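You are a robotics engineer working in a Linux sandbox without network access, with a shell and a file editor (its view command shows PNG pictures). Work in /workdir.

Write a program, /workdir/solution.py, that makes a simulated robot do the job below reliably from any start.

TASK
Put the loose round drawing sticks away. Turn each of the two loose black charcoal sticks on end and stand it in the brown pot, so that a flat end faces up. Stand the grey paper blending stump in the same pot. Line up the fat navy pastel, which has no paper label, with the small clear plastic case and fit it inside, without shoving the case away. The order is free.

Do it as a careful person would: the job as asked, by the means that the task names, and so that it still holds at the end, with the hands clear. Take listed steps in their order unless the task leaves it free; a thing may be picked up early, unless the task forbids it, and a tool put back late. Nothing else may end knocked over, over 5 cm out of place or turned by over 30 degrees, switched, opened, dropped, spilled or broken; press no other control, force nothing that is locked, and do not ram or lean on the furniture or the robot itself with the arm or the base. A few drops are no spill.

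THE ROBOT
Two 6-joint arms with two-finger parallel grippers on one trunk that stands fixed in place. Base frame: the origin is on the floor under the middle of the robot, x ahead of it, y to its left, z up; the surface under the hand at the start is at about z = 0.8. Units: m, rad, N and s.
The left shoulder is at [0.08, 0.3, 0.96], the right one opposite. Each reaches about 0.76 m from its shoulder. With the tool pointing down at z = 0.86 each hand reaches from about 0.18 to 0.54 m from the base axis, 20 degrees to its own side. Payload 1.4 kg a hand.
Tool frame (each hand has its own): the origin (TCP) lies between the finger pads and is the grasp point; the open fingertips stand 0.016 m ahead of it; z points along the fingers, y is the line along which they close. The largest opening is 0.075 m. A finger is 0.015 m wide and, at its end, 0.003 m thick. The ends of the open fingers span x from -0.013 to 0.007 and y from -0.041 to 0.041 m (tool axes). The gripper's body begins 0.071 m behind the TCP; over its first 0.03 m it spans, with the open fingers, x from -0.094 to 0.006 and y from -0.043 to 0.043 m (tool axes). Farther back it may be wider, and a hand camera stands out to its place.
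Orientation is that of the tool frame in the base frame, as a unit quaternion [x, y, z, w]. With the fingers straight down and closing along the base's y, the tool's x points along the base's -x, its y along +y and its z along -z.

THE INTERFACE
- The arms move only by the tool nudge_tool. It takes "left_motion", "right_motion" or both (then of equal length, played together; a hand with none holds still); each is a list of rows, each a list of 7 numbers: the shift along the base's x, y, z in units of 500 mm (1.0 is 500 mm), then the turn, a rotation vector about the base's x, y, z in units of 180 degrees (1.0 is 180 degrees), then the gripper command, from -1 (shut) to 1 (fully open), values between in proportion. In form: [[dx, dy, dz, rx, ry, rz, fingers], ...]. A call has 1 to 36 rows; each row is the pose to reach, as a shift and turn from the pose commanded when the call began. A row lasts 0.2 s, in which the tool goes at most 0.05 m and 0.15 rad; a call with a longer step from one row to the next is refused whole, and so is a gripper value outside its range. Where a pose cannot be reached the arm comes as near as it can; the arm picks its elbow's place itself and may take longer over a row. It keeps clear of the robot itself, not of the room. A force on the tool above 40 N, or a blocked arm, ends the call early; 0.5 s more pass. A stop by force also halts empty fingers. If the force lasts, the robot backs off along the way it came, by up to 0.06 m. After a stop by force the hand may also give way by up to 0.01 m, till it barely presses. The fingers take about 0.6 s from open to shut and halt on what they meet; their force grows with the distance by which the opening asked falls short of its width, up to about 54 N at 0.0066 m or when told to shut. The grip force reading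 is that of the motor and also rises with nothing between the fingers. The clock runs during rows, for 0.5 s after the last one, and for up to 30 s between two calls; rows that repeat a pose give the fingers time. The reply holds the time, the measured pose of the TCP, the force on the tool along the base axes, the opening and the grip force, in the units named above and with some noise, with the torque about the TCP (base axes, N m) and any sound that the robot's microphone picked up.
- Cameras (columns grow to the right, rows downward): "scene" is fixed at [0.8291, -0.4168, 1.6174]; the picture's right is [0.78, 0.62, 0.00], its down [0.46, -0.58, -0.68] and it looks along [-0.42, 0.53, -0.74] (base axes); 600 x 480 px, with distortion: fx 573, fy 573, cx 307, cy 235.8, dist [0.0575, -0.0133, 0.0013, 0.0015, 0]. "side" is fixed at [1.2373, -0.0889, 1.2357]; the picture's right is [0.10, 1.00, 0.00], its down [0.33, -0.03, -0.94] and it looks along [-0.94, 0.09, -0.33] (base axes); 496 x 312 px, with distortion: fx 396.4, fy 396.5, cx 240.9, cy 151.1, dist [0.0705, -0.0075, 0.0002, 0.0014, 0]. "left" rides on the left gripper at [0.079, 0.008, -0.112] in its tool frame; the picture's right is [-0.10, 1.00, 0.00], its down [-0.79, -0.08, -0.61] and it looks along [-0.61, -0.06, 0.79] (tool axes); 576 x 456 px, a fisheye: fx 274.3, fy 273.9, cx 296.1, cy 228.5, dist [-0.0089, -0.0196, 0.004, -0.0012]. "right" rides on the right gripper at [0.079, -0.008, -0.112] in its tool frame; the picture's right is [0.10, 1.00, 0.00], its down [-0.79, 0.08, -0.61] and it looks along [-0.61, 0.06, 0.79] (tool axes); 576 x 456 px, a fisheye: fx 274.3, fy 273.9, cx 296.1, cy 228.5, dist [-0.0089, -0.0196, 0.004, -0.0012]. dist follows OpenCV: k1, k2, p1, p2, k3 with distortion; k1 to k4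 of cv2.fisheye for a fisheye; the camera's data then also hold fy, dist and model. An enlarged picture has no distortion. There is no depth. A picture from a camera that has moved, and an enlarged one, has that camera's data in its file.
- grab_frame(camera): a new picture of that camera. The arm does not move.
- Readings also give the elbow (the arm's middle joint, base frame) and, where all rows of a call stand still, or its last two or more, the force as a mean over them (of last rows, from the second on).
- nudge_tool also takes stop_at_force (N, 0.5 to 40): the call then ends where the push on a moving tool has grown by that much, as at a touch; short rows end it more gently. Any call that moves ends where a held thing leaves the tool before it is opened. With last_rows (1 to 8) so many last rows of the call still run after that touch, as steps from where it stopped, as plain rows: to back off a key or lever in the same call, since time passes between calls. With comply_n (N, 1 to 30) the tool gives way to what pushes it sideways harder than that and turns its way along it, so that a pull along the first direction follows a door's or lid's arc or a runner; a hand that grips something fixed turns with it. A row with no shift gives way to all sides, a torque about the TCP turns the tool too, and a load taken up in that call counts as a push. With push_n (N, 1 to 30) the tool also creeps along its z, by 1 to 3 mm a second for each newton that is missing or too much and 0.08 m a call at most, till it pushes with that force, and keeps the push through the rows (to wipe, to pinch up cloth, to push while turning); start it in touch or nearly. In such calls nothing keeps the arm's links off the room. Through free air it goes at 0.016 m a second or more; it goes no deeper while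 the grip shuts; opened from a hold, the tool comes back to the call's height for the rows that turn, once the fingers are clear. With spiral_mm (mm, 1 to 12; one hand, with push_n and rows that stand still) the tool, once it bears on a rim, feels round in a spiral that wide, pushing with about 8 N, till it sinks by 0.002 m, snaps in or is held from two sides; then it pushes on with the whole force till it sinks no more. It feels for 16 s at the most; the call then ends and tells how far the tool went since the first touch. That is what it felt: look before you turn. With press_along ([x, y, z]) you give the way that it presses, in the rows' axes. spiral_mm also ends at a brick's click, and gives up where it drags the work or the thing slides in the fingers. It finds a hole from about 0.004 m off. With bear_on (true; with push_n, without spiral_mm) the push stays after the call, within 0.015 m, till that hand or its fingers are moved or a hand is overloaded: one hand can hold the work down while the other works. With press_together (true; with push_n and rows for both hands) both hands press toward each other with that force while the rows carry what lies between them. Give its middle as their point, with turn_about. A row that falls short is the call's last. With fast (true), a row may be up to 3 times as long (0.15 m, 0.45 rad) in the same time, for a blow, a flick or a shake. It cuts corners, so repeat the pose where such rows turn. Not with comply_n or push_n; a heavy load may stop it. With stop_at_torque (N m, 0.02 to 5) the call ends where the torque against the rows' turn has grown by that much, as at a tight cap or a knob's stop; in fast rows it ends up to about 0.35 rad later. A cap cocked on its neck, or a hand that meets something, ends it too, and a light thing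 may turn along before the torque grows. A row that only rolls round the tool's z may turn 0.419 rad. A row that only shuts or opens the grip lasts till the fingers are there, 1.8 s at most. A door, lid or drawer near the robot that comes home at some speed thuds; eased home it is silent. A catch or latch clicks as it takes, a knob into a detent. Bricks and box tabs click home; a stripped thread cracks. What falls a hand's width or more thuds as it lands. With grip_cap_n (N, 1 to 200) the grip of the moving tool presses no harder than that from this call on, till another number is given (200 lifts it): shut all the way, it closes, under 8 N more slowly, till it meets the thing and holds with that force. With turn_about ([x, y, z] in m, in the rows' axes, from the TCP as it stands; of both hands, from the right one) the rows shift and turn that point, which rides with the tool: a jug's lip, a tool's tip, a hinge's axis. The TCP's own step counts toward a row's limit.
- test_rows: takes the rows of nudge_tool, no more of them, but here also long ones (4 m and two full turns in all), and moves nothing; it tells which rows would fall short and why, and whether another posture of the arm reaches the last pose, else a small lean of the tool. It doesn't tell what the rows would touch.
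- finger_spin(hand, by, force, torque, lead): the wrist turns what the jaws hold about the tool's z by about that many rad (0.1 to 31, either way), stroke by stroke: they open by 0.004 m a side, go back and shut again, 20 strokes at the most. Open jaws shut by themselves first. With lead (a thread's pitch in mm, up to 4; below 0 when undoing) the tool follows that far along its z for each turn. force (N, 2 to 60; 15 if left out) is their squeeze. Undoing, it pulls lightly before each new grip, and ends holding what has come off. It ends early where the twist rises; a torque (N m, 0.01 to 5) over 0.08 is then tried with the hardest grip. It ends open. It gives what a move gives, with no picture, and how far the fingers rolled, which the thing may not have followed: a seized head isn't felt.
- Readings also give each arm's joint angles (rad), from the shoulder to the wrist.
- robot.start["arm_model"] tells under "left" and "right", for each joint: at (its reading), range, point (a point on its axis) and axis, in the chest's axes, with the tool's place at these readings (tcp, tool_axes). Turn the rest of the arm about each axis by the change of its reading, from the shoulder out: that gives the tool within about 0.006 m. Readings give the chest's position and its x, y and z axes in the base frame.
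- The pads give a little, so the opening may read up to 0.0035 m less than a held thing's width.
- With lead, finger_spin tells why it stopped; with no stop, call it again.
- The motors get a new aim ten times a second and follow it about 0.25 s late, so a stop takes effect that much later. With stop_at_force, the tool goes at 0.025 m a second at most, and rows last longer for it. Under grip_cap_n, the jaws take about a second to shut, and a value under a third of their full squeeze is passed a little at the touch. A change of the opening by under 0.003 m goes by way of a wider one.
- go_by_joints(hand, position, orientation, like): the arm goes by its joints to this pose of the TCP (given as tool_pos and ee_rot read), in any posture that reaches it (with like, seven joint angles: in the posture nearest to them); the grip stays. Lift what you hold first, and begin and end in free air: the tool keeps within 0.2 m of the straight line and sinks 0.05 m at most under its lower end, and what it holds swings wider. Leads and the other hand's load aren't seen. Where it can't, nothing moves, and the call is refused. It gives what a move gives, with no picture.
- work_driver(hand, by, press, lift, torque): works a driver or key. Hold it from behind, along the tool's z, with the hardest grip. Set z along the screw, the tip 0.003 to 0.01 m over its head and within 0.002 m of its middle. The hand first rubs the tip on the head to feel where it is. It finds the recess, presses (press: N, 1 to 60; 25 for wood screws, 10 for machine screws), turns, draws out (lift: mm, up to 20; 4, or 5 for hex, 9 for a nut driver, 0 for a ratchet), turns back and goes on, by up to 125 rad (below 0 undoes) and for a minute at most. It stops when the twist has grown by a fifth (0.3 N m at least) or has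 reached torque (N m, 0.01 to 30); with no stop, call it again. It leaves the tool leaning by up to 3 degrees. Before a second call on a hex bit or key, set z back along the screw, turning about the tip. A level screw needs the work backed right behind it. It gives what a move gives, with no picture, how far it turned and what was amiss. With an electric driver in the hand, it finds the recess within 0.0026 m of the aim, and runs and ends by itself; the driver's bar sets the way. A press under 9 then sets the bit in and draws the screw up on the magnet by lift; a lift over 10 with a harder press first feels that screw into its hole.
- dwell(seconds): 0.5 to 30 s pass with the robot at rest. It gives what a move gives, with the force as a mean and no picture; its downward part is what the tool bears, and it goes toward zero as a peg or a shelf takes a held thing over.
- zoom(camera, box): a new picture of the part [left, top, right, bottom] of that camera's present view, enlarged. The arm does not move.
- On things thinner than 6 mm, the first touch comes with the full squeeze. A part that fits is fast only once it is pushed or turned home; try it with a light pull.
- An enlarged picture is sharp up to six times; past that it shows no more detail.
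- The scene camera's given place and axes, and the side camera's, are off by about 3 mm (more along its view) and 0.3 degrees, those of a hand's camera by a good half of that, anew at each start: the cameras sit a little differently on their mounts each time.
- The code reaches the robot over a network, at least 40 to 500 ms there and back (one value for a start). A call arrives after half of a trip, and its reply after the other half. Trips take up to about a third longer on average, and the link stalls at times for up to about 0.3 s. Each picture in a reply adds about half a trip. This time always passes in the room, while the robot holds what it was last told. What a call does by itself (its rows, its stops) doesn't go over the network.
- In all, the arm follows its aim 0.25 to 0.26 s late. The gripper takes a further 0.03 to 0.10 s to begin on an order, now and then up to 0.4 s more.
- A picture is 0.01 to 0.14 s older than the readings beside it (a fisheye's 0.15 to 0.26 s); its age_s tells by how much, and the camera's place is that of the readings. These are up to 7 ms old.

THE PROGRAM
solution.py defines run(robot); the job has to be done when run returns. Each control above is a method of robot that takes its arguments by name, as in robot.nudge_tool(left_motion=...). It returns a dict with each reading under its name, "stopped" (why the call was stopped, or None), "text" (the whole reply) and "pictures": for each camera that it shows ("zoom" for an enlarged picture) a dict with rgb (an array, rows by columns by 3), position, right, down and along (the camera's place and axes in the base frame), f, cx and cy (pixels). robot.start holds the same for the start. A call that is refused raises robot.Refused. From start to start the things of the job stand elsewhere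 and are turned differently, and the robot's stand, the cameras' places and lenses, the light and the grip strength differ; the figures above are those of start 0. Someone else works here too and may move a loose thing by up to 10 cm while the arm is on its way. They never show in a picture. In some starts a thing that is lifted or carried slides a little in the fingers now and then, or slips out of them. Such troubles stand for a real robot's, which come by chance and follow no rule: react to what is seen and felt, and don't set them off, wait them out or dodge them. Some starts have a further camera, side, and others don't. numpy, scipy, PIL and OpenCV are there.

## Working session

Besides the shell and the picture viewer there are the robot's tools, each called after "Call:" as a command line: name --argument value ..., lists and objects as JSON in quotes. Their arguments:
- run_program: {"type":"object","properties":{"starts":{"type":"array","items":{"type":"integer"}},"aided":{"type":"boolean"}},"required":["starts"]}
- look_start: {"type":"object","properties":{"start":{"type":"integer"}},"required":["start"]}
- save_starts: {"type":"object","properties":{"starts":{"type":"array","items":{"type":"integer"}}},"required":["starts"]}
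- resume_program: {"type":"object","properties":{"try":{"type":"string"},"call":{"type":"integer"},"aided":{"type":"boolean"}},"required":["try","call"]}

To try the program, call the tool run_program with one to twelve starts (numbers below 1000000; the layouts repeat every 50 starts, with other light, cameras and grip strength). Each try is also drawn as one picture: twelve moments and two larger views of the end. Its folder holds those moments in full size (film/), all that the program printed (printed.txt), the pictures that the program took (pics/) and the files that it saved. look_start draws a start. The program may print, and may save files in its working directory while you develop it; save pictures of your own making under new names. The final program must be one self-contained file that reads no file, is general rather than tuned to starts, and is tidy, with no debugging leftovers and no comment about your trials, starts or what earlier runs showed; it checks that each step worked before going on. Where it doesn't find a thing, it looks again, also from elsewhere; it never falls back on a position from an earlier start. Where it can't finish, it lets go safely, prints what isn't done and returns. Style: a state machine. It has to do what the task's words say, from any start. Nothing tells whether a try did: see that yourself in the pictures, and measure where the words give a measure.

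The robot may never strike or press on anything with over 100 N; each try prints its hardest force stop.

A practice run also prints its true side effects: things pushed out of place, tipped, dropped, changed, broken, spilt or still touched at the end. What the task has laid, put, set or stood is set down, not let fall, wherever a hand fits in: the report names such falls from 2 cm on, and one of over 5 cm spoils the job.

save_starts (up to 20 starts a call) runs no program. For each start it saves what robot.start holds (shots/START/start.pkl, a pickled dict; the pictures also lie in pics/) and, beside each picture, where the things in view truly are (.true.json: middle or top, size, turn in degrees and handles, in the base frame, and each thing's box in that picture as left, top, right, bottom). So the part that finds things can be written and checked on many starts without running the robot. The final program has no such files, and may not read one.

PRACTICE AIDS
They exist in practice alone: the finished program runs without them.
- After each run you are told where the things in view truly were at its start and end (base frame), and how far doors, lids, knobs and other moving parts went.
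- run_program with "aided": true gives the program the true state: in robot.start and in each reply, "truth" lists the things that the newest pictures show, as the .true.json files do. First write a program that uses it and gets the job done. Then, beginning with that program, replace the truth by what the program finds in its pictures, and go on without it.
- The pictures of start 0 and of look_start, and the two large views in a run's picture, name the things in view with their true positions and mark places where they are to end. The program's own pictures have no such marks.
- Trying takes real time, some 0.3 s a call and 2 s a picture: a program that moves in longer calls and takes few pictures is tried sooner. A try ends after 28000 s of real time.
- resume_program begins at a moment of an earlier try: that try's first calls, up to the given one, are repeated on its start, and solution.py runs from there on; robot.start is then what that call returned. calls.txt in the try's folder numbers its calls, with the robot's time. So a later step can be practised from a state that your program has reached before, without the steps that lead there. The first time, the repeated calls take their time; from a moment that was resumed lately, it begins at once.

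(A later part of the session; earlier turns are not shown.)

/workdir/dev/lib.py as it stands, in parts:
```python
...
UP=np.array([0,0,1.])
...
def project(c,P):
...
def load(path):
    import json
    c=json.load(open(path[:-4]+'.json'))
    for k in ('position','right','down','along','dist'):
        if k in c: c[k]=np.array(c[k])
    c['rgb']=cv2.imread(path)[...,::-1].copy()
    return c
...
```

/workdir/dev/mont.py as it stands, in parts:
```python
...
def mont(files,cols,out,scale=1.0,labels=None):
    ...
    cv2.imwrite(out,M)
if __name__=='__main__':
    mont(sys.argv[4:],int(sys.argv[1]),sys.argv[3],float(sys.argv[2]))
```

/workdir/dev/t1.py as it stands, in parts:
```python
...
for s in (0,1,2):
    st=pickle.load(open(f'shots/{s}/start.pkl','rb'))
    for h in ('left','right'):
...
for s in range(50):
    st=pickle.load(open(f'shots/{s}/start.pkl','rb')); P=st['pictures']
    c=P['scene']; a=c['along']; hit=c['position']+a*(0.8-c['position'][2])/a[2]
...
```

View /workdir/dev/m1.png

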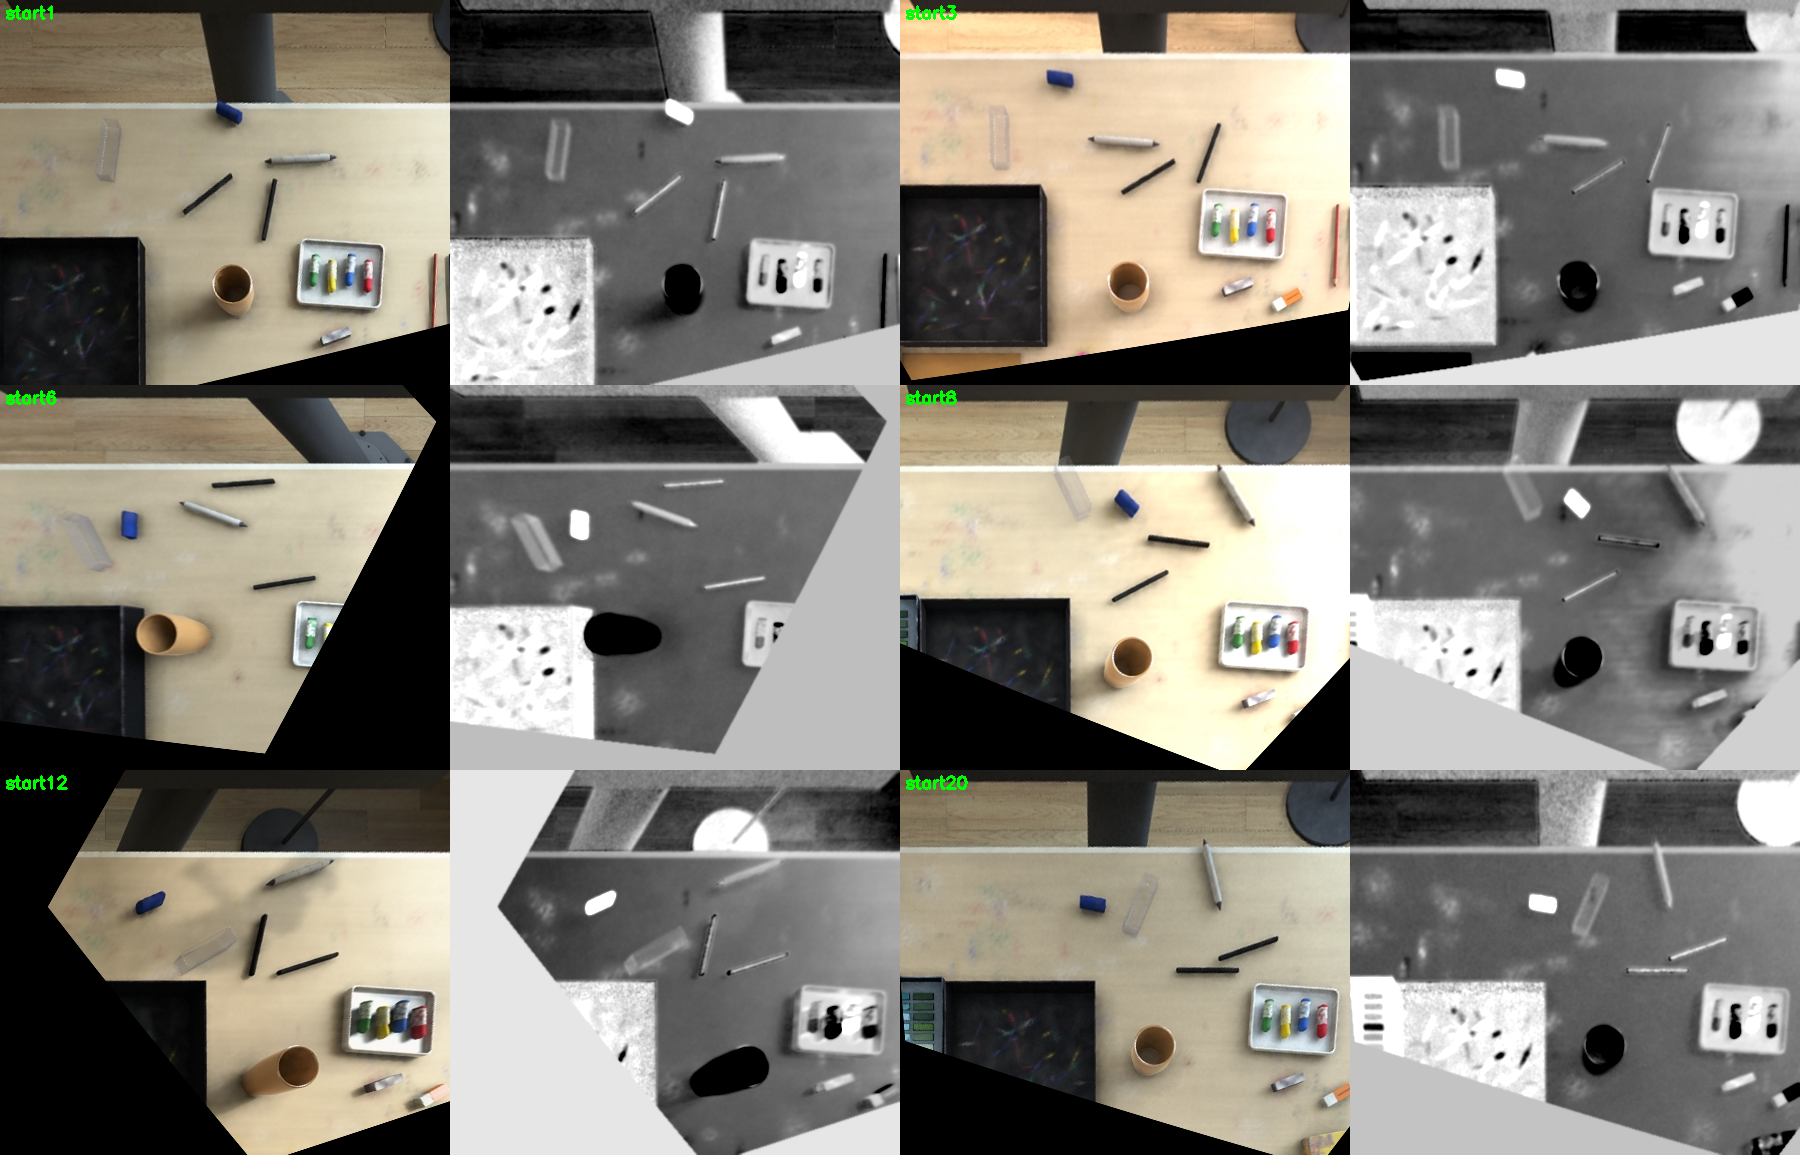

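View /workdir/dev/m2.png

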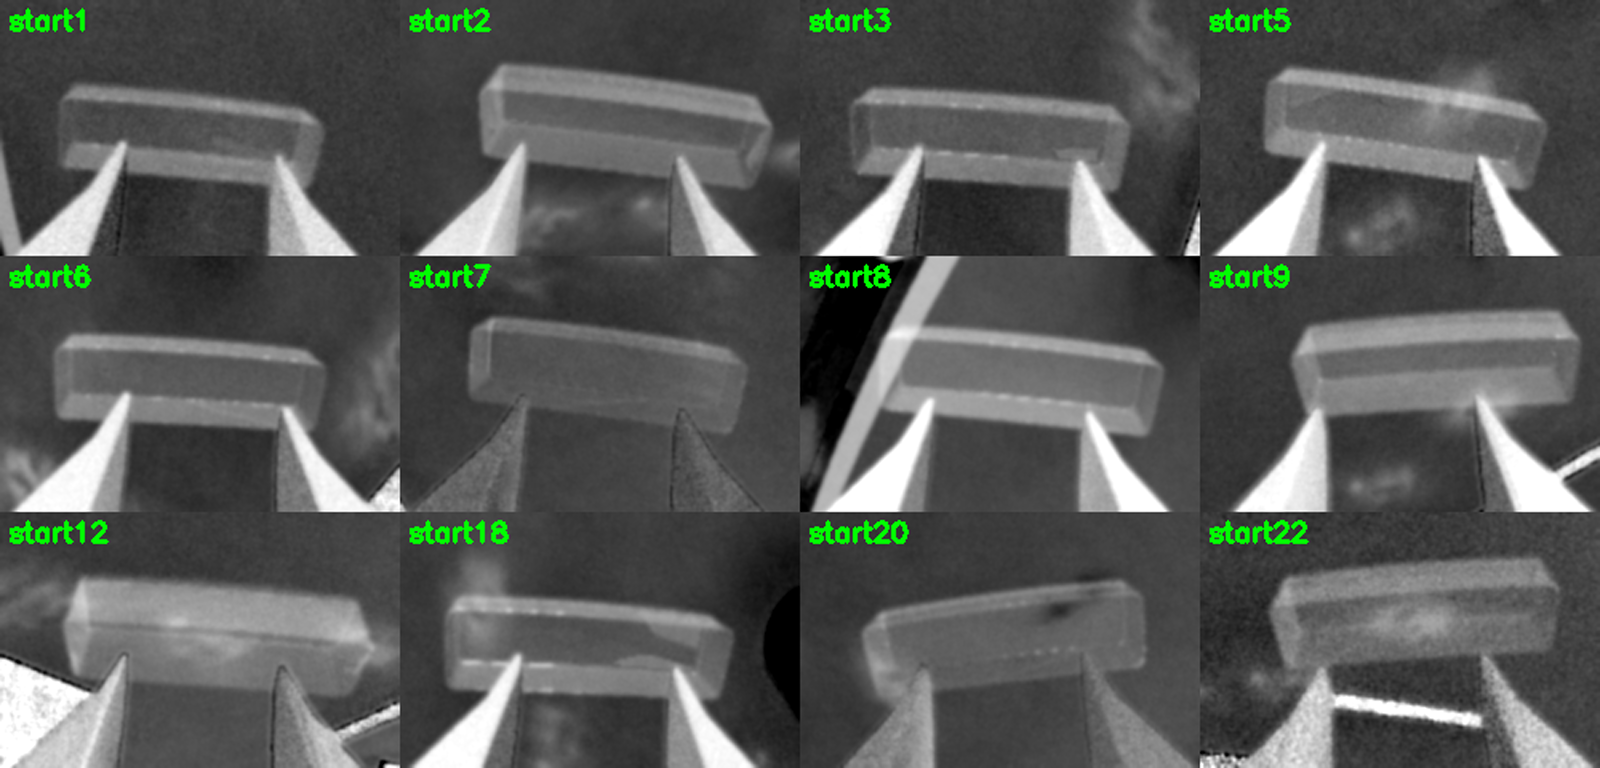

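```bash
cd /workdir; cat > dev/t5.py <<'E'
import sys; sys.path.insert(0,'dev')
from lib import *; from mont import mont
import pickle,glob
# colour statistics relative to the table, and pot profile
def samp(c,P):
    uv=project(c,np.array(P)).astype(np.float32)
    return np.log(cv2.remap(c['rgb'],uv[None,:,0],uv[None,:,1],cv2.INTER_LINEAR)[0].astype(float)+8)
ims=[]
for d in sorted(glob.glob('runs/008_*'),key=lambda s:int(s.split('start')[1])):
    X=pickle.load(open(d+'/data.pkl','rb')); T={x['tag']:x for x in X['D']}
    c=T['z_brush water pot']['pic']; t=[t for k,t in X['known'].items() if k[0]=='brush water pot'][0]
    im=c['rgb'][...,::-1].copy()
    a=np.linspace(0,2*np.pi,60)
    for z,r in ((0.885,0.037),(0.885,0.033),(0.8,0.027),(0.82,0.035),(0.85,0.038)):
        uv=project(c,np.c_[t['centre'][0]+r*np.cos(a),t['centre'][1]+r*np.sin(a),0*a+z])
        for u in uv: cv2.circle(im,tuple(np.int32(u)),1,(0,255,0),-1)
    if len(ims)<4 and d[-2:] in ('t6','t9','12','t2'): ims.append(im[60:420,130:470].copy())
    o=d[9:]
    for n in ('paper blending stump','charcoal stick','fat pastel'):
        t=[t for k,t in X['known'].items() if k[0]==n][0]
        for tag in ('scene','lo_'+n):
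            c=T[tag]['pic']; y=np.radians(t['yaw']); u=np.array([np.cos(y),np.sin(y),0]); v=np.cross(UP,u)
            S=np.array([samp(c,[np.array(t['centre'])+u*s+v*w for s in np.linspace(-.3,.3,15)*t['size'][0]]).mean(0) for w in np.arange(-0.035,0.035,0.001)])
            rel=S-np.median(S[np.r_[:8,-8:0]],0); lum=rel.mean(1); ti=rel[:,2]-rel[:,:2].mean(1)
            k=np.argmax(np.convolve(ti if n[0]!='c' else -lum,np.ones(7),'same'))
            o+=' | %s %5.2f %5.2f'%(n[:2],lum[k],ti[k])
    print(o)
mont(ims,4,'dev/m1.png',1.3)
E
python3 dev/t5.py
```

```text
start1 | pa -0.11  0.16 | pa  0.18  0.18 | ch -1.61  0.19 | ch -1.91  0.15 | fa -0.83  1.03 | fa -0.87  1.22
start2 | pa  0.22  0.20 | pa  0.44  0.23 | ch -1.80  0.15 | ch -1.47  0.24 | fa -0.81  1.26 | fa -0.79  1.02
start3 | pa  0.02  0.16 | pa  0.17  0.21 | ch -1.59  0.13 | ch -1.60  0.27 | fa -1.13  1.06 | fa -0.85  1.28
start5 | pa  0.13  0.19 | pa  0.12  0.20 | ch -1.77  0.16 | ch -1.55  0.20 | fa -1.02  1.04 | fa -1.08  1.28
start6 | pa  0.13  0.20 | pa  0.28  0.19 | ch -1.60  0.24 | ch -1.54  0.26 | fa -0.50  1.19 | fa -0.47  1.22
start7 | pa -0.11  0.16 | pa -0.02  0.15 | ch -1.61  0.27 | ch -1.51  0.27 | fa -0.59  1.24 | fa -0.49  1.25
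start8 | pa  0.19  0.11 | pa  0.32  0.18 | ch -1.54  0.19 | ch -1.49  0.26 | fa -1.09  1.15 | fa -0.49  1.06
start9 | pa  0.19  0.16 | pa  0.42  0.19 | ch -1.57  0.24 | ch -1.47  0.27 | fa -0.70  1.17 | fa -0.62  1.15
start12 | pa -0.11  0.07 | pa  0.05  0.11 | ch -1.60  0.17 | ch -1.53  0.25 | fa -1.22  1.23 | fa -1.15  1.17
start18 | pa  0.15  0.18 | pa  0.26  0.23 | ch -1.79  0.18 | ch -1.61  0.25 | fa -1.12  1.14 | fa -0.65  1.24
start20 | pa  0.17  0.17 | pa  0.27  0.18 | ch -1.86  0.18 | ch -1.41  0.25 | fa -1.17  1.11 | fa -0.46  0.44
start22 | pa  0.06  0.17 | pa  0.21  0.19 | ch -1.97  0.12 | ch -1.52  0.26 | fa -0.95  0.94 | fa -0.54  1.27
```

View /workdir/dev/m1.png

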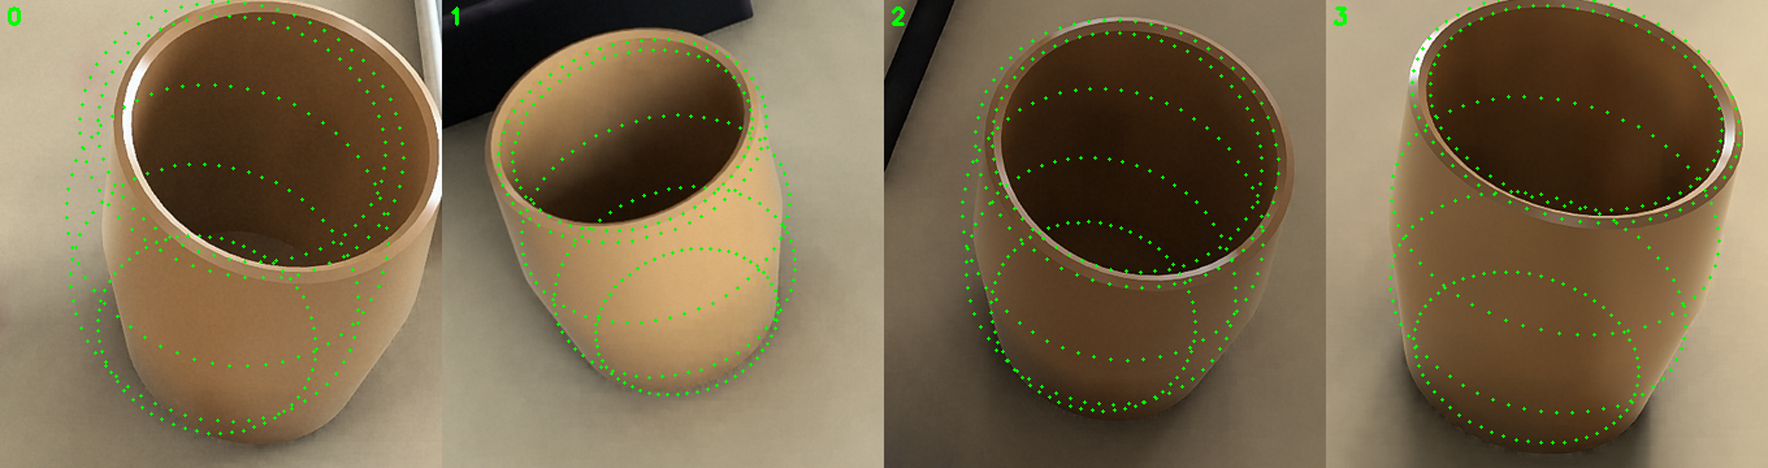

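```bash
cd /workdir; mkdir -p src; cat > src/a_head.py <<'E'
"""Put the loose drawing sticks away.

Two charcoal sticks and the blending stump are stood in the pot, and the navy
pastel is laid in its clear case. A state machine surveys the table, picks one
thing, stows it and surveys again, so a thing that was moved or has slipped is
simply found and fetched once more.
"""
from dataclasses import dataclass, field, replace

import cv2
import numpy as np
from scipy.spatial.transform import Rotation

UP = np.array([0.0, 0.0, 1.0])
TABLE = 0.8
FLOOR = TABLE + 0.004  # inner floor of both the pot and the case
POT_RIM = TABLE + 0.085
CASE_RIM = TABLE + 0.027


def heading(yaw):
    return np.array([np.cos(yaw), np.sin(yaw), 0.0])


def turn(vector):
    return Rotation.from_rotvec(vector).as_matrix()


def turn_between(start, end):
    return Rotation.from_matrix(end @ start.T).as_rotvec()


def line_angle(angle):
    """The angle between two undirected lines, within a quarter turn."""
    return (angle + np.pi / 2) % np.pi - np.pi / 2


E
cat > src/b_vision.py <<'E'
# ------------------------------------------------------------------ the things

def rod(profile, axis_height):
    """Surface points of a lying round body, from (place along it, radius) pairs."""
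    around = np.linspace(0, 2 * np.pi, 20, endpoint=False)
    return np.array([[s, r * np.cos(a), axis_height + r * np.sin(a)]
                     for s, r in profile for a in around])


def vase(profile):
    """Surface points of a standing round body, from (height, radius) pairs."""
    around = np.linspace(0, 2 * np.pi, 36, endpoint=False)
    return np.array([[r * np.cos(a), r * np.sin(a), z] for z, r in profile for a in around])


def box(length, width, height, corner):
    """Surface points of a box with rounded upright edges."""
    return np.array([[sx * (length / 2 - corner + corner * np.cos(a)),
                      sy * (width / 2 - corner + corner * np.sin(a)), z]
                     for sx in (-1, 1) for sy in (-1, 1) for z in (0, height)
                     for a in np.linspace(0, np.pi / 2, 4)])


@dataclass(frozen=True, eq=False)
class Part:
    """A convex piece of a thing. Its cue weighs (lightness, blueness) so that
    the piece exceeds its surroundings by one or more."""
    points: np.ndarray
    cue: tuple
    probes: int


@dataclass(frozen=True, eq=False)
class Kind:
    """A sort of thing, with the ranges by which its colour differs from the table's."""
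    name: str
    length: float
    width: float
    height: float
    parts: tuple
    lightness: tuple
    blueness: tuple
    least_score: float


CHARCOAL = Kind("charcoal stick", 0.124, 0.010, 0.010,
                (Part(rod([(-0.062, 0.005), (0.062, 0.005)], 0.005), (-1.8, 0), 64),),
                (-9, -0.8), (-0.3, 0.5), 0.62)
STUMP = Kind("blending stump", 0.145, 0.014, 0.014,
             (Part(rod([(-0.059, 0.0045), (-0.051, 0.007), (0.051, 0.007), (0.059, 0.0045)],
                       0.007), (-1.5, 10), 40),
              Part(rod([(-0.0725, 0.001), (-0.059, 0.0045)], 0.007), (-2.5, 0), 12),
              Part(rod([(0.0725, 0.001), (0.059, 0.0045)], 0.007), (-2.5, 0), 12)),
             (-0.75, 0.7), (-0.05, 0.45), 0.45)
PASTEL = Kind("navy pastel", 0.051, 0.023, 0.023,
              (Part(rod([(-0.0252, 0.011), (0.0252, 0.011)], 0.0115), (0, 2.2), 48),),
              (-2.2, 0), (0.55, 9), 0.6)
CASE = Kind("clear case", 0.112, 0.032, 0.027,
            (Part(box(0.112, 0.032, 0.027, 0.003), (-1, 20), 96),),
            (-0.35, 0.3), (0.0, 0.3), 0.45)
POT = Kind("pot", 0.075, 0.075, 0.085,
           (Part(vase([(0, 0.028), (0.015, 0.0325), (0.045, 0.0375), (0.085, 0.037)]),
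                 (0, -6), 64),),
           (-1.8, 0.9), (-9, -0.15), 0.5)


@dataclass
class Thing:
    """A thing as seen: its middle on the table and the heading of its long axis."""
    kind: Kind
    place: np.ndarray
    yaw: float
    score: float = 0.0

    @property
    def middle(self):
        return self.place + UP * self.kind.height / 2

    def distance_to(self, points):
        """Level distance from points to the thing's footprint, taken as a capsule."""
        offset = (np.asarray(points) - self.place)[..., :2]
        axis = heading(self.yaw)[:2]
        half = (self.kind.length - self.kind.width) / 2
        along = np.clip(offset @ axis, -half, half)
        return np.linalg.norm(offset - along[..., None] * axis, axis=-1) - self.kind.width / 2


# ---------------------------------------------------------------------- seeing

class View:
    """One picture, with its camera's geometry and its colours as lightness and blueness."""

    def __init__(self, picture):
        self.picture = picture
        self.eye = np.asarray(picture["position"], float)
        self.axes = np.array([picture["right"], picture["down"], picture["along"]], float)
        logs = np.log(cv2.GaussianBlur(picture["rgb"].astype(np.float32), (0, 0), 0.7) + 8)
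        self.colours = np.dstack([logs.mean(2), logs[..., 2] - logs[..., :2].mean(2)])
        if picture.get("model") == "fisheye":
            rows, columns = np.indices(logs.shape[:2])
            radius = np.hypot(columns - picture["cx"], rows - picture["cy"])
            self.colours[radius > 1.02 * picture["f"]] = np.nan

    def pixels(self, points):
        picture = self.picture
        x, y, z = np.moveaxis((np.asarray(points) - self.eye) @ self.axes.T, -1, 0)
        k = picture.get("dist")
        if picture.get("model") == "fisheye":
            r = np.maximum(np.hypot(x, y), 1e-9)
            t = np.arctan2(r, z)
            gain = t * (1 + k[0] * t**2 + k[1] * t**4 + k[2] * t**6 + k[3] * t**8) / r
            x, y = x * gain, y * gain
        else:
            z = np.maximum(z, 1e-3)
            x, y = np.clip(x / z, -1.5, 1.5), np.clip(y / z, -1.5, 1.5)
            if k is not None:
                r2 = x * x + y * y
                gain = 1 + k[0] * r2 + k[1] * r2**2 + k[4] * r2**3
                x, y = (x * gain + 2 * k[2] * x * y + k[3] * (r2 + 2 * x * x),
                        y * gain + k[2] * (r2 + 2 * y * y) + 2 * k[3] * x * y)
        return np.stack([picture["cx"] + picture["f"] * x,
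                         picture["cy"] + picture.get("fy", picture["f"]) * y], -1)

    def sample(self, points):
        """Colours at a two-dimensional array of points; NaN where they aren't shown."""
        return cv2.remap(self.colours, self.pixels(points).astype(np.float32), None,
                         cv2.INTER_LINEAR, borderValue=(np.nan,) * 4)

    def hide(self, points, margin=5):
        """Blank out the convex body with these corner points."""
        hull = cv2.convexHull(np.int32(np.round(self.pixels(points))))
        mask = cv2.fillConvexPoly(np.zeros(self.colours.shape[:2], np.uint8), hull, 1)
        self.colours[cv2.dilate(mask, np.ones((2 * margin + 1,) * 2, np.uint8)) > 0] = np.nan

    def grain(self, point):
        """The size of a pixel at that point."""
        return np.linalg.norm(point - self.eye) / self.picture["f"]

    def onto_level(self, points, level):
        """Where the sight lines through points meet a level plane."""
        rays = points - self.eye
        return self.eye + rays * (level - self.eye[2]) / rays[..., 2:]


def outline(view, points, level, count):
    """Points and outward normals along a convex body's silhouette, cast onto a level.

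    Corners get more than their share of points, so that a stick's ends count."""
    flat = view.onto_level(points, level)[:, :2]
    hull = flat[cv2.convexHull(np.float32(flat * 1000), returnPoints=False)[:, 0]]
    edges = np.roll(hull, -1, 0) - hull
    lengths = np.linalg.norm(edges, axis=1) + 1e-9
    normals = np.column_stack([edges[:, 1], -edges[:, 0]]) / lengths[:, None]
    across = np.abs((hull - hull.mean(0)) @ normals.T).max(0)
    shares = lengths * across**0.55
    ends = np.cumsum(shares)
    marks = (np.arange(count) + 0.5) / count * ends[-1]
    edge = np.searchsorted(ends, marks)
    spots = hull[edge] + edges[edge] * (1 - (ends[edge] - marks) / shares[edge])[:, None]
    return (np.column_stack([spots, np.full(count, level)]),
            np.column_stack([normals[edge], np.zeros(count)]))


def outlines(view, kind, place, yaw):
    """The silhouettes of a thing's parts, as (cue, points, normals)."""
    c, s = np.cos(yaw), np.sin(yaw)
    spin = np.array([[c, s, 0], [-s, c, 0], [0, 0, 1]])
    level = place[2] + kind.height / 2
    return [(part.cue, *outline(view, place + part.points @ spin, level, part.probes))
            for part in kind.parts]


def evidence(view, kind, place, yaw, width):
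    """For each point of the silhouette, how clearly the colour steps there (-1 to 1)."""
    offsets = width * np.array([-1, -2, 1, 2])[:, None, None]
    steps = []
    for cue, spots, normals in outlines(view, kind, place, yaw):
        values = view.sample(spots + offsets * normals) @ np.float32(cue)
        steps.append(np.tanh(values[:2] - values[2:]).mean(0))
    return np.concatenate(steps)


def climb(score, start, strides, rounds=4):
    """Pattern search for the highest score; strides holds one trial step per row."""
    best, top = np.array(start, float), score(np.array(start, float))
    for halving in range(rounds):
        for _ in range(12):
            before = top
            for stride in np.concatenate([strides, -strides]) / 2**halving:
                value = score(best + stride)
                if value > top:
                    best, top = best + stride, value
            if top == before:
                break
    return best, top


def fit(view, guess, free_height=False):
    """Slide a thing's silhouette onto the picture. With free_height, its apparent size
    also tells how far below the camera it is."""
    kind = guess.kind
    width = max(0.0007, 0.8 * view.grain(guess.middle))
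    state = np.append(guess.place, guess.yaw)
    along, across = heading(guess.yaw), heading(guess.yaw + np.pi / 2)
    strides = [[*along, 0], [*across, 0]]
    if kind is not POT:
        strides.append([0, 0, 0, 2 / kind.length])
    if free_height:
        ray = guess.middle - view.eye
        strides.append([*(2 * ray / np.linalg.norm(ray)), 0])
    for probe, stride in ((max(width, 0.0015), 0.003), (width, 0.001)):
        def score(s):
            return np.nan_to_num(evidence(view, kind, s[:3], s[3], probe), nan=0.3).mean()
        state, _ = climb(score, state, stride * np.array(strides), 3)
    thing = Thing(kind, state[:3], state[3])
    steps = evidence(view, kind, thing.place, thing.yaw, max(width, 0.001))
    if np.isfinite(steps).mean() > 0.5 and has_colour(view, thing):
        thing.score = float(np.nanmean(steps))
    return thing


def has_colour(view, thing):
    """Does the inside of the silhouette differ from its surroundings as this kind does?"""
    kind = thing.kind
    _, spots, normals = outlines(view, kind, thing.place, thing.yaw)[0]
    inside = view.sample(spots - normals * kind.width * np.array([0.25, 0.4])[:, None, None])
    outside = view.sample(spots + normals * np.array([0.005, 0.009])[:, None, None])
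    contrast = (inside - outside).reshape(-1, 2)
    contrast = contrast[np.isfinite(contrast[:, 0])]
    if len(contrast) < 10:
        return False
    light, blue = np.median(contrast, 0)
    return (kind.lightness[0] < light < kind.lightness[1]
            and kind.blueness[0] < blue < kind.blueness[1])


def level_grid(centre, reach, cell, level):
    xs, ys = (np.arange(-r, r, cell) + c for c, r in zip(centre, reach))
    x, y = np.meshgrid(xs, ys, indexing="ij")
    return np.dstack([x, y, np.full_like(x, level)])


def rough_places(view, kind, centre, reach, table, count, cell=0.002):
    """The best matches of a kind's silhouette over all places and headings in a window."""
    pad = 60
    grid = level_grid(centre, np.add(reach, pad * cell), cell, table + kind.height / 2)
    colours = view.sample(grid)
    directions = 16
    slack = np.ones((5, 5) if kind.height > 0.025 else (3, 3), np.uint8)
    edges = {}
    for cue in {part.cue for part in kind.parts}:
        values = colours @ np.float32(cue)
        for k in range(directions):
            dx, dy, _ = 1.4 * heading(2 * np.pi * k / directions)
            inner, outer = (cv2.warpAffine(values, np.float32([[1, 0, s * dy], [0, 1, s * dx]]),
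                                           values.shape[::-1], borderMode=cv2.BORDER_REPLICATE)
                            for s in (1, -1))
            step = np.nan_to_num(np.tanh(0.7 * (inner - outer)), nan=0.15)
            edges[cue, k] = (step + cv2.dilate(step, slack)) / 2
    rows, columns = grid.shape[0] - 2 * pad, grid.shape[1] - 2 * pad
    best = np.full((rows, columns), -np.inf, np.float32)
    best_yaw = np.zeros((rows, columns))
    middle = np.array([*centre[:2], table])
    for yaw in [0.0] if kind is POT else np.arange(0, np.pi, 0.008 / kind.length):
        total = np.zeros((rows, columns), np.float32)
        for cue, spots, normals in outlines(view, kind, middle, yaw):
            shifts = np.clip(np.round((spots - middle)[:, :2] / cell), -pad, pad).astype(int) + pad
            facing = np.round(np.arctan2(normals[:, 1], normals[:, 0]) / (2 * np.pi) * directions)
            for (i, j), k in zip(shifts, facing.astype(int) % directions):
                total += edges[cue, k][i:i + rows, j:j + columns]
        best_yaw[total > best] = yaw
        best = np.maximum(best, total)
    guesses = []
    for _ in range(count):
        i, j = np.unravel_index(np.argmax(best), best.shape)
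        guess = Thing(kind, np.array([*grid[i + pad, j + pad, :2], table]), best_yaw[i, j])
        guesses.append(guess)
        best[guess.distance_to(grid[pad:-pad, pad:-pad]) < 0.003] = -np.inf
    return guesses


def find(view, kind, centre, reach, table=TABLE, count=6):
    """Things of one kind whose middles lie within reach of centre, the surest first."""
    fits = [fit(view, guess) for guess in rough_places(view, kind, centre, reach, table, count)]
    things = []
    for thing in sorted(fits, key=lambda t: -t.score):
        if thing.score >= kind.least_score and not any(is_same(thing, t) for t in things):
            things.append(thing)
    return things


def is_same(one, other):
    parallel = one.kind is POT or abs(line_angle(one.yaw - other.yaw)) < 0.25
    return parallel and other.distance_to(one.place) < 0.003


E
cat > dev/build.sh <<'E'
cd /workdir; cat src/[a-z]_*.py > dev/sol.py
E
sh dev/build.sh
cat > dev/v1.py <<'E'
import sys,time; sys.path.insert(0,'dev')
from sol import *
import sol,pickle,glob,json
NAMES={CHARCOAL:'charcoal stick',STUMP:'paper blending stump',PASTEL:'fat pastel',CASE:'clear case',POT:'brush water pot'}
def truth(s):
    d={}
    for f in glob.glob(f'shots/{s%50}/pics/*.true.json'):
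        for t in json.load(open(f))['things']: d[(t['name'],tuple(t.get('centre',t.get('top'))))]=t
    return {k:[(np.array(key[1]),np.radians(t['yaw'])) for key,t in d.items() if key[0]==n] for k,n in NAMES.items()}
def report(v,T,kinds=NAMES):
    o=''
    for k in kinds:
        c,r=((0.72,0.03),(0.22,0.3)) if k is POT else ((0.47,0.0),(0.3,0.42))
        fits=sorted([fit(v,g) for g in rough_places(v,k,c,r,TABLE,6)],key=lambda t:-t.score)
        o+='| '+k.name[:4]+' '
        used=set()
        for p,y in T[k]:
            m=[i for i,t in enumerate(fits) if np.linalg.norm((t.place-p)[:2])<0.03]
            if m:
                t=fits[m[0]]; used|=set(m); o+='%.2f(%2.0f,%1.0f) '%(t.score,1000*np.linalg.norm((t.place-p)[:2]),0 if k is POT else abs(np.degrees(line_angle(t.yaw-y))))
            else: o+='--MISSED-- '
        f=[t for i,t in enumerate(fits) if i not in used]
        o+='f%.2f'%(f[0].score if f else 0)+('!' if f and f[0].score>k.least_score else ' ')
    return o
if __name__=='__main__':
  for s in range(int(sys.argv[1]),int(sys.argv[2])):
    st=pickle.load(open(f'shots/{s}/start.pkl','rb')); t0=time.time()
    print('%2d'%s,report(View(st['pictures']['scene']),truth(s)),'%.1f'%(time.time()-t0))
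E
export OMP_NUM_THREADS=1; (python3 dev/v1.py 0 25 > /tmp/a &  python3 dev/v1.py 25 50 > /tmp/b; wait); cat /tmp/a /tmp/b
```

```text
 0 | char 0.92( 4,0) 0.91( 4,0) f0.58 | blen 0.60( 5,0) f0.49!| navy 0.77( 3,0) f0.00 | clea --MISSED-- f0.48!| pot 0.69( 4,0) f0.29  2.2
 1 | char 0.89( 2,0) 0.89( 2,0) f0.67!| blen 0.56( 2,1) f0.56!| navy 0.78( 3,3) f0.00 | clea 0.76( 3,0) f0.66!| pot 0.48( 5,0) f0.00  2.7
 2 | char 0.90( 9,0) 0.90(11,1) f0.49 | blen 0.58( 9,0) f0.43 | navy 0.79(10,1) f0.35 | clea --MISSED-- f0.49!| pot 0.57( 6,0) f0.29  2.1
 3 | char 0.85( 5,0) 0.85( 6,0) f0.00 | blen 0.51( 5,1) f0.44 | navy 0.70( 7,2) f0.00 | clea --MISSED-- f0.57!| pot 0.46( 2,0) f0.00  2.4
 4 | char 0.90( 3,0) 0.88( 2,1) f0.60 | blen 0.54( 4,0) f0.45 | navy 0.74( 4,3) f0.41 | clea --MISSED-- f0.55!| pot 0.61( 1,0) f0.20  2.5
 5 | char 0.88( 3,1) 0.88( 4,0) f0.51 | blen 0.51( 5,1) f0.43 | navy 0.78( 9,0) f0.00 | clea --MISSED-- f0.49!| pot 0.47( 3,0) f0.00  2.7
 6 | char 0.87( 6,0) 0.85( 7,0) f0.48 | blen 0.61( 9,1) f0.41 | navy 0.76( 7,2) f0.00 | clea 0.79( 9,0) f0.61!| pot 0.60(12,0) f0.21  1.7
 7 | char 0.92( 9,0) 0.91( 9,0) f0.57 | blen 0.61( 7,1) f0.59!| navy 0.81( 9,1) f0.00 | clea --MISSED-- f0.63!| pot 0.49( 7,0) f0.00  1.5
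 8 | char 0.88( 3,0) 0.88( 3,0) f0.49 | blen --MISSED-- f0.52!| navy 0.70( 3,0) f0.39 | clea --MISSED-- f0.55!| pot 0.61( 5,0) f0.38  1.6
 9 | char 0.91( 3,0) 0.89( 3,0) f0.60 | blen --MISSED-- f0.45!| navy 0.78( 3,0) f0.40 | clea --MISSED-- f0.53!| pot 0.61( 2,0) f0.33  1.6
10 | char 0.88( 3,0) 0.87( 3,0) f0.55 | blen --MISSED-- f0.52!| navy 0.72( 4,2) f0.41 | clea --MISSED-- f0.62!| pot 0.56( 5,0) f0.00  1.5
11 | char 0.88( 4,0) 0.86( 5,1) f0.93!| blen 0.52( 7,2) f0.50!| navy 0.73( 4,1) f0.36 | clea --MISSED-- f0.58!| pot 0.61( 4,0) f0.34  1.6
12 | char 0.89( 2,0) 0.86( 1,1) f0.54 | blen 0.60( 3,1) f0.43 | navy 0.73( 2,2) f0.00 | clea --MISSED-- f0.60!| pot 0.70( 2,0) f0.21  1.9
13 | char 0.92( 4,0) 0.92( 4,0) f0.58 | blen --MISSED-- f0.46!| navy 0.81( 3,1) f0.41 | clea --MISSED-- f0.58!| pot 0.63( 5,0) f0.33  2.2
14 | char 0.85( 2,0) 0.85( 2,0) f0.48 | blen 0.54( 2,0) f0.40 | navy 0.73( 2,2) f0.00 | clea 0.76( 1,0) f0.54!| pot 0.36( 4,0) f0.35  1.6
15 | char 0.92( 3,0) 0.92( 4,0) f0.80!| blen 0.61( 5,0) f0.47!| navy 0.78( 5,0) f0.38 | clea --MISSED-- f0.57!| pot 0.62( 2,0) f0.37  1.5
16 | char 0.93( 6,0) 0.92( 7,0) f0.58 | blen --MISSED-- f0.62!| navy 0.77( 6,4) f0.39 | clea --MISSED-- f0.72!| pot 0.63( 7,0) f0.28  1.5
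17 | char 0.87(11,0) 0.85(12,0) f0.55 | blen --MISSED-- f0.46!| navy 0.69(13,1) f0.40 | clea --MISSED-- f0.58!| pot 0.60( 7,0) f0.38  1.6
18 | char 0.91( 6,0) 0.90( 6,1) f0.55 | blen 0.45( 5,1) f0.44 | navy 0.77( 6,2) f0.37 | clea 0.66( 5,0) f0.54!| pot 0.62( 5,0) f0.31  1.6
19 | char 0.93( 7,0) 0.91( 7,0) f0.57 | blen --MISSED-- f0.44 | navy 0.82( 8,1) f0.36 | clea 0.73( 7,0) f0.48!| pot 0.64( 7,0) f0.00  1.6
20 | char 0.93( 6,0) 0.94( 7,0) f0.64!| blen --MISSED-- f0.48!| navy 0.82( 7,1) f0.40 | clea --MISSED-- f0.64!| pot 0.59( 2,0) f0.00  1.6
21 | char 0.89( 5,0) 0.92( 6,0) f0.50 | blen 0.48( 6,0) f0.49!| navy 0.81( 6,2) f0.00 | clea 0.73( 7,0) f0.48!| pot 0.47( 4,0) f0.34  1.9
22 | char 0.87(12,1) 0.86(16,1) f0.49 | blen --MISSED-- f0.43 | navy 0.71(14,0) f0.40 | clea --MISSED-- f0.53!| pot 0.70( 8,0) f0.00  1.6
23 | char 0.84( 4,0) 0.87( 4,0) f0.57 | blen --MISSED-- f0.49!| navy 0.63( 4,2) f0.00 | clea --MISSED-- f0.61!| pot 0.67( 4,0) f0.00  1.6
24 | char 0.89( 6,0) 0.88( 6,0) f0.51 | blen 0.58( 6,1) f0.50!| navy 0.75( 5,1) f0.00 | clea --MISSED-- f0.51!| pot 0.67( 7,0) f0.00  1.6
25 | char 0.87( 4,0) 0.86( 4,1) f0.50 | blen 0.58( 4,1) f0.47!| navy 0.71( 6,2) f0.00 | clea --MISSED-- f0.52!| pot 0.51( 1,0) f0.40  2.5
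26 | char 0.86( 6,0) 0.82( 8,1) f0.76!| blen --MISSED-- f0.55!| navy 0.64( 7,2) f0.42 | clea --MISSED-- f0.51!| pot 0.71( 5,0) f0.27  2.0
27 | char 0.92( 4,0) 0.91( 5,0) f0.55 | blen 0.59( 4,0) f0.45!| navy 0.79( 5,2) f0.40 | clea --MISSED-- f0.60!| pot 0.61( 3,0) f0.00  1.7
28 | char 0.82( 6,0) 0.81( 6,0) f0.56 | blen 0.51( 6,0) f0.53!| navy 0.69( 6,0) f0.33 | clea --MISSED-- f0.60!| pot 0.46( 6,0) f0.19  1.7
29 | char 0.87( 5,0) 0.86( 6,0) f0.52 | blen 0.61( 4,0) f0.50!| navy 0.62( 5,3) f0.00 | clea --MISSED-- f0.59!| pot 0.63( 5,0) f0.00  1.7
30 | char 0.92( 5,0) 0.91( 5,0) f0.46 | blen 0.62( 4,0) f0.44 | navy 0.80( 5,2) f0.00 | clea 0.70( 6,0) f0.57!| pot 0.54( 7,0) f0.00  2.1
31 | char 0.88( 4,1) 0.85( 4,1) f0.76!| blen --MISSED-- f0.61!| navy 0.77( 2,0) f0.39 | clea --MISSED-- f0.70!| pot 0.65( 6,0) f0.00  2.6
32 | char 0.89( 1,1) 0.87( 1,0) f0.50 | blen 0.65( 1,1) f0.49!| navy 0.78( 1,0) f0.00 | clea 0.67( 2,0) f0.62!| pot 0.42( 5,0) f0.00  2.6
33 | char 0.87( 5,1) 0.86( 5,0) f0.69!| blen --MISSED-- f0.48!| navy 0.76( 4,0) f0.39 | clea --MISSED-- f0.60!| pot 0.50( 7,0) f0.32  2.0
34 | char 0.89( 4,0) 0.88( 4,1) f0.76!| blen 0.52( 3,1) f0.44 | navy 0.75( 4,3) f0.37 | clea --MISSED-- f0.63!| pot 0.52( 2,0) f0.00  1.7
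35 | char 0.92( 4,0) 0.93( 4,1) f0.56 | blen 0.63( 3,0) f0.54!| navy 0.77( 3,2) f0.38 | clea --MISSED-- f0.60!| pot 0.58( 6,0) f0.31  1.6
36 | char 0.86( 2,0) 0.85( 2,0) f0.61 | blen --MISSED-- f0.39 | navy 0.70( 1,1) f0.00 | clea --MISSED-- f0.44 | pot 0.59( 3,0) f0.00  1.8
37 | char 0.87( 3,0) 0.83( 2,0) f0.53 | blen 0.49( 4,2) f0.48!| navy 0.75( 4,3) f0.00 | clea --MISSED-- f0.50!| pot 0.57( 2,0) f0.18  1.6
38 | char 0.86( 8,0) 0.84( 8,0) f0.00 | blen 0.50( 8,1) f0.54!| navy 0.70( 7,5) f0.00 | clea 0.65( 8,0) f0.62!| pot 0.54( 8,0) f0.00  1.7
39 | char 0.91( 4,0) 0.91( 5,0) f0.54 | blen --MISSED-- f0.52!| navy 0.73( 5,2) f0.40 | clea --MISSED-- f0.57!| pot 0.68( 4,0) f0.39  1.6
40 | char 0.92( 6,0) 0.88( 5,0) f0.51 | blen --MISSED-- f0.55!| navy 0.82( 5,1) f0.00 | clea --MISSED-- f0.59!| pot 0.00( 8,0) f0.00  1.7
41 | char 0.89( 3,1) 0.88( 4,0) f0.55 | blen 0.53( 6,0) f0.50!| navy 0.75( 5,0) f0.36 | clea --MISSED-- f0.45!| pot 0.52( 4,0) f0.00  1.6
42 | char 0.89( 5,0) 0.89( 5,0) f0.59 | blen 0.52( 5,0) f0.46!| navy 0.81( 4,2) f0.37 | clea --MISSED-- f0.54!| pot 0.64( 6,0) f0.00  1.6
43 | char 0.89( 8,1) 0.90( 8,1) f0.57 | blen 0.65( 8,0) f0.49!| navy 0.74( 8,0) f0.00 | clea --MISSED-- f0.59!| pot 0.56(11,0) f0.00  2.0
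44 | char 0.92( 4,0) 0.92( 4,0) f0.50 | blen 0.48( 3,0) f0.52!| navy 0.82( 2,1) f0.00 | clea --MISSED-- f0.72!| pot 0.61( 5,0) f0.14  1.8
45 | char 0.88( 8,0) 0.87(10,0) f0.52 | blen 0.62(10,0) f0.49!| navy 0.75( 8,1) f0.00 | clea --MISSED-- f0.62!| pot 0.70( 7,0) f0.00  1.6
46 | char 0.86( 6,0) 0.83( 6,0) f0.00 | blen 0.57( 6,0) f0.51!| navy 0.74( 5,2) f0.36 | clea --MISSED-- f0.48!| pot 0.44( 8,0) f0.00  1.6
47 | char 0.89( 4,0) 0.81( 6,0) f0.48 | blen 0.53( 7,1) f0.45!| navy 0.79( 8,2) f0.00 | clea 0.64(10,0) f0.45!| pot 0.52( 4,0) f0.26  2.3
48 | char 0.90( 4,0) 0.91( 4,1) f0.47 | blen 0.54( 3,1) f0.52!| navy 0.80( 5,1) f0.00 | clea --MISSED-- f0.60!| pot 0.50( 4,0) f0.00  2.5
49 | char 0.87( 3,0) 0.84( 2,1) f0.58 | blen --MISSED-- f0.53!| navy 0.71( 1,2) f0.00 | clea --MISSED-- f0.51!| pot 0.65( 4,0) f0.16  2.0
```

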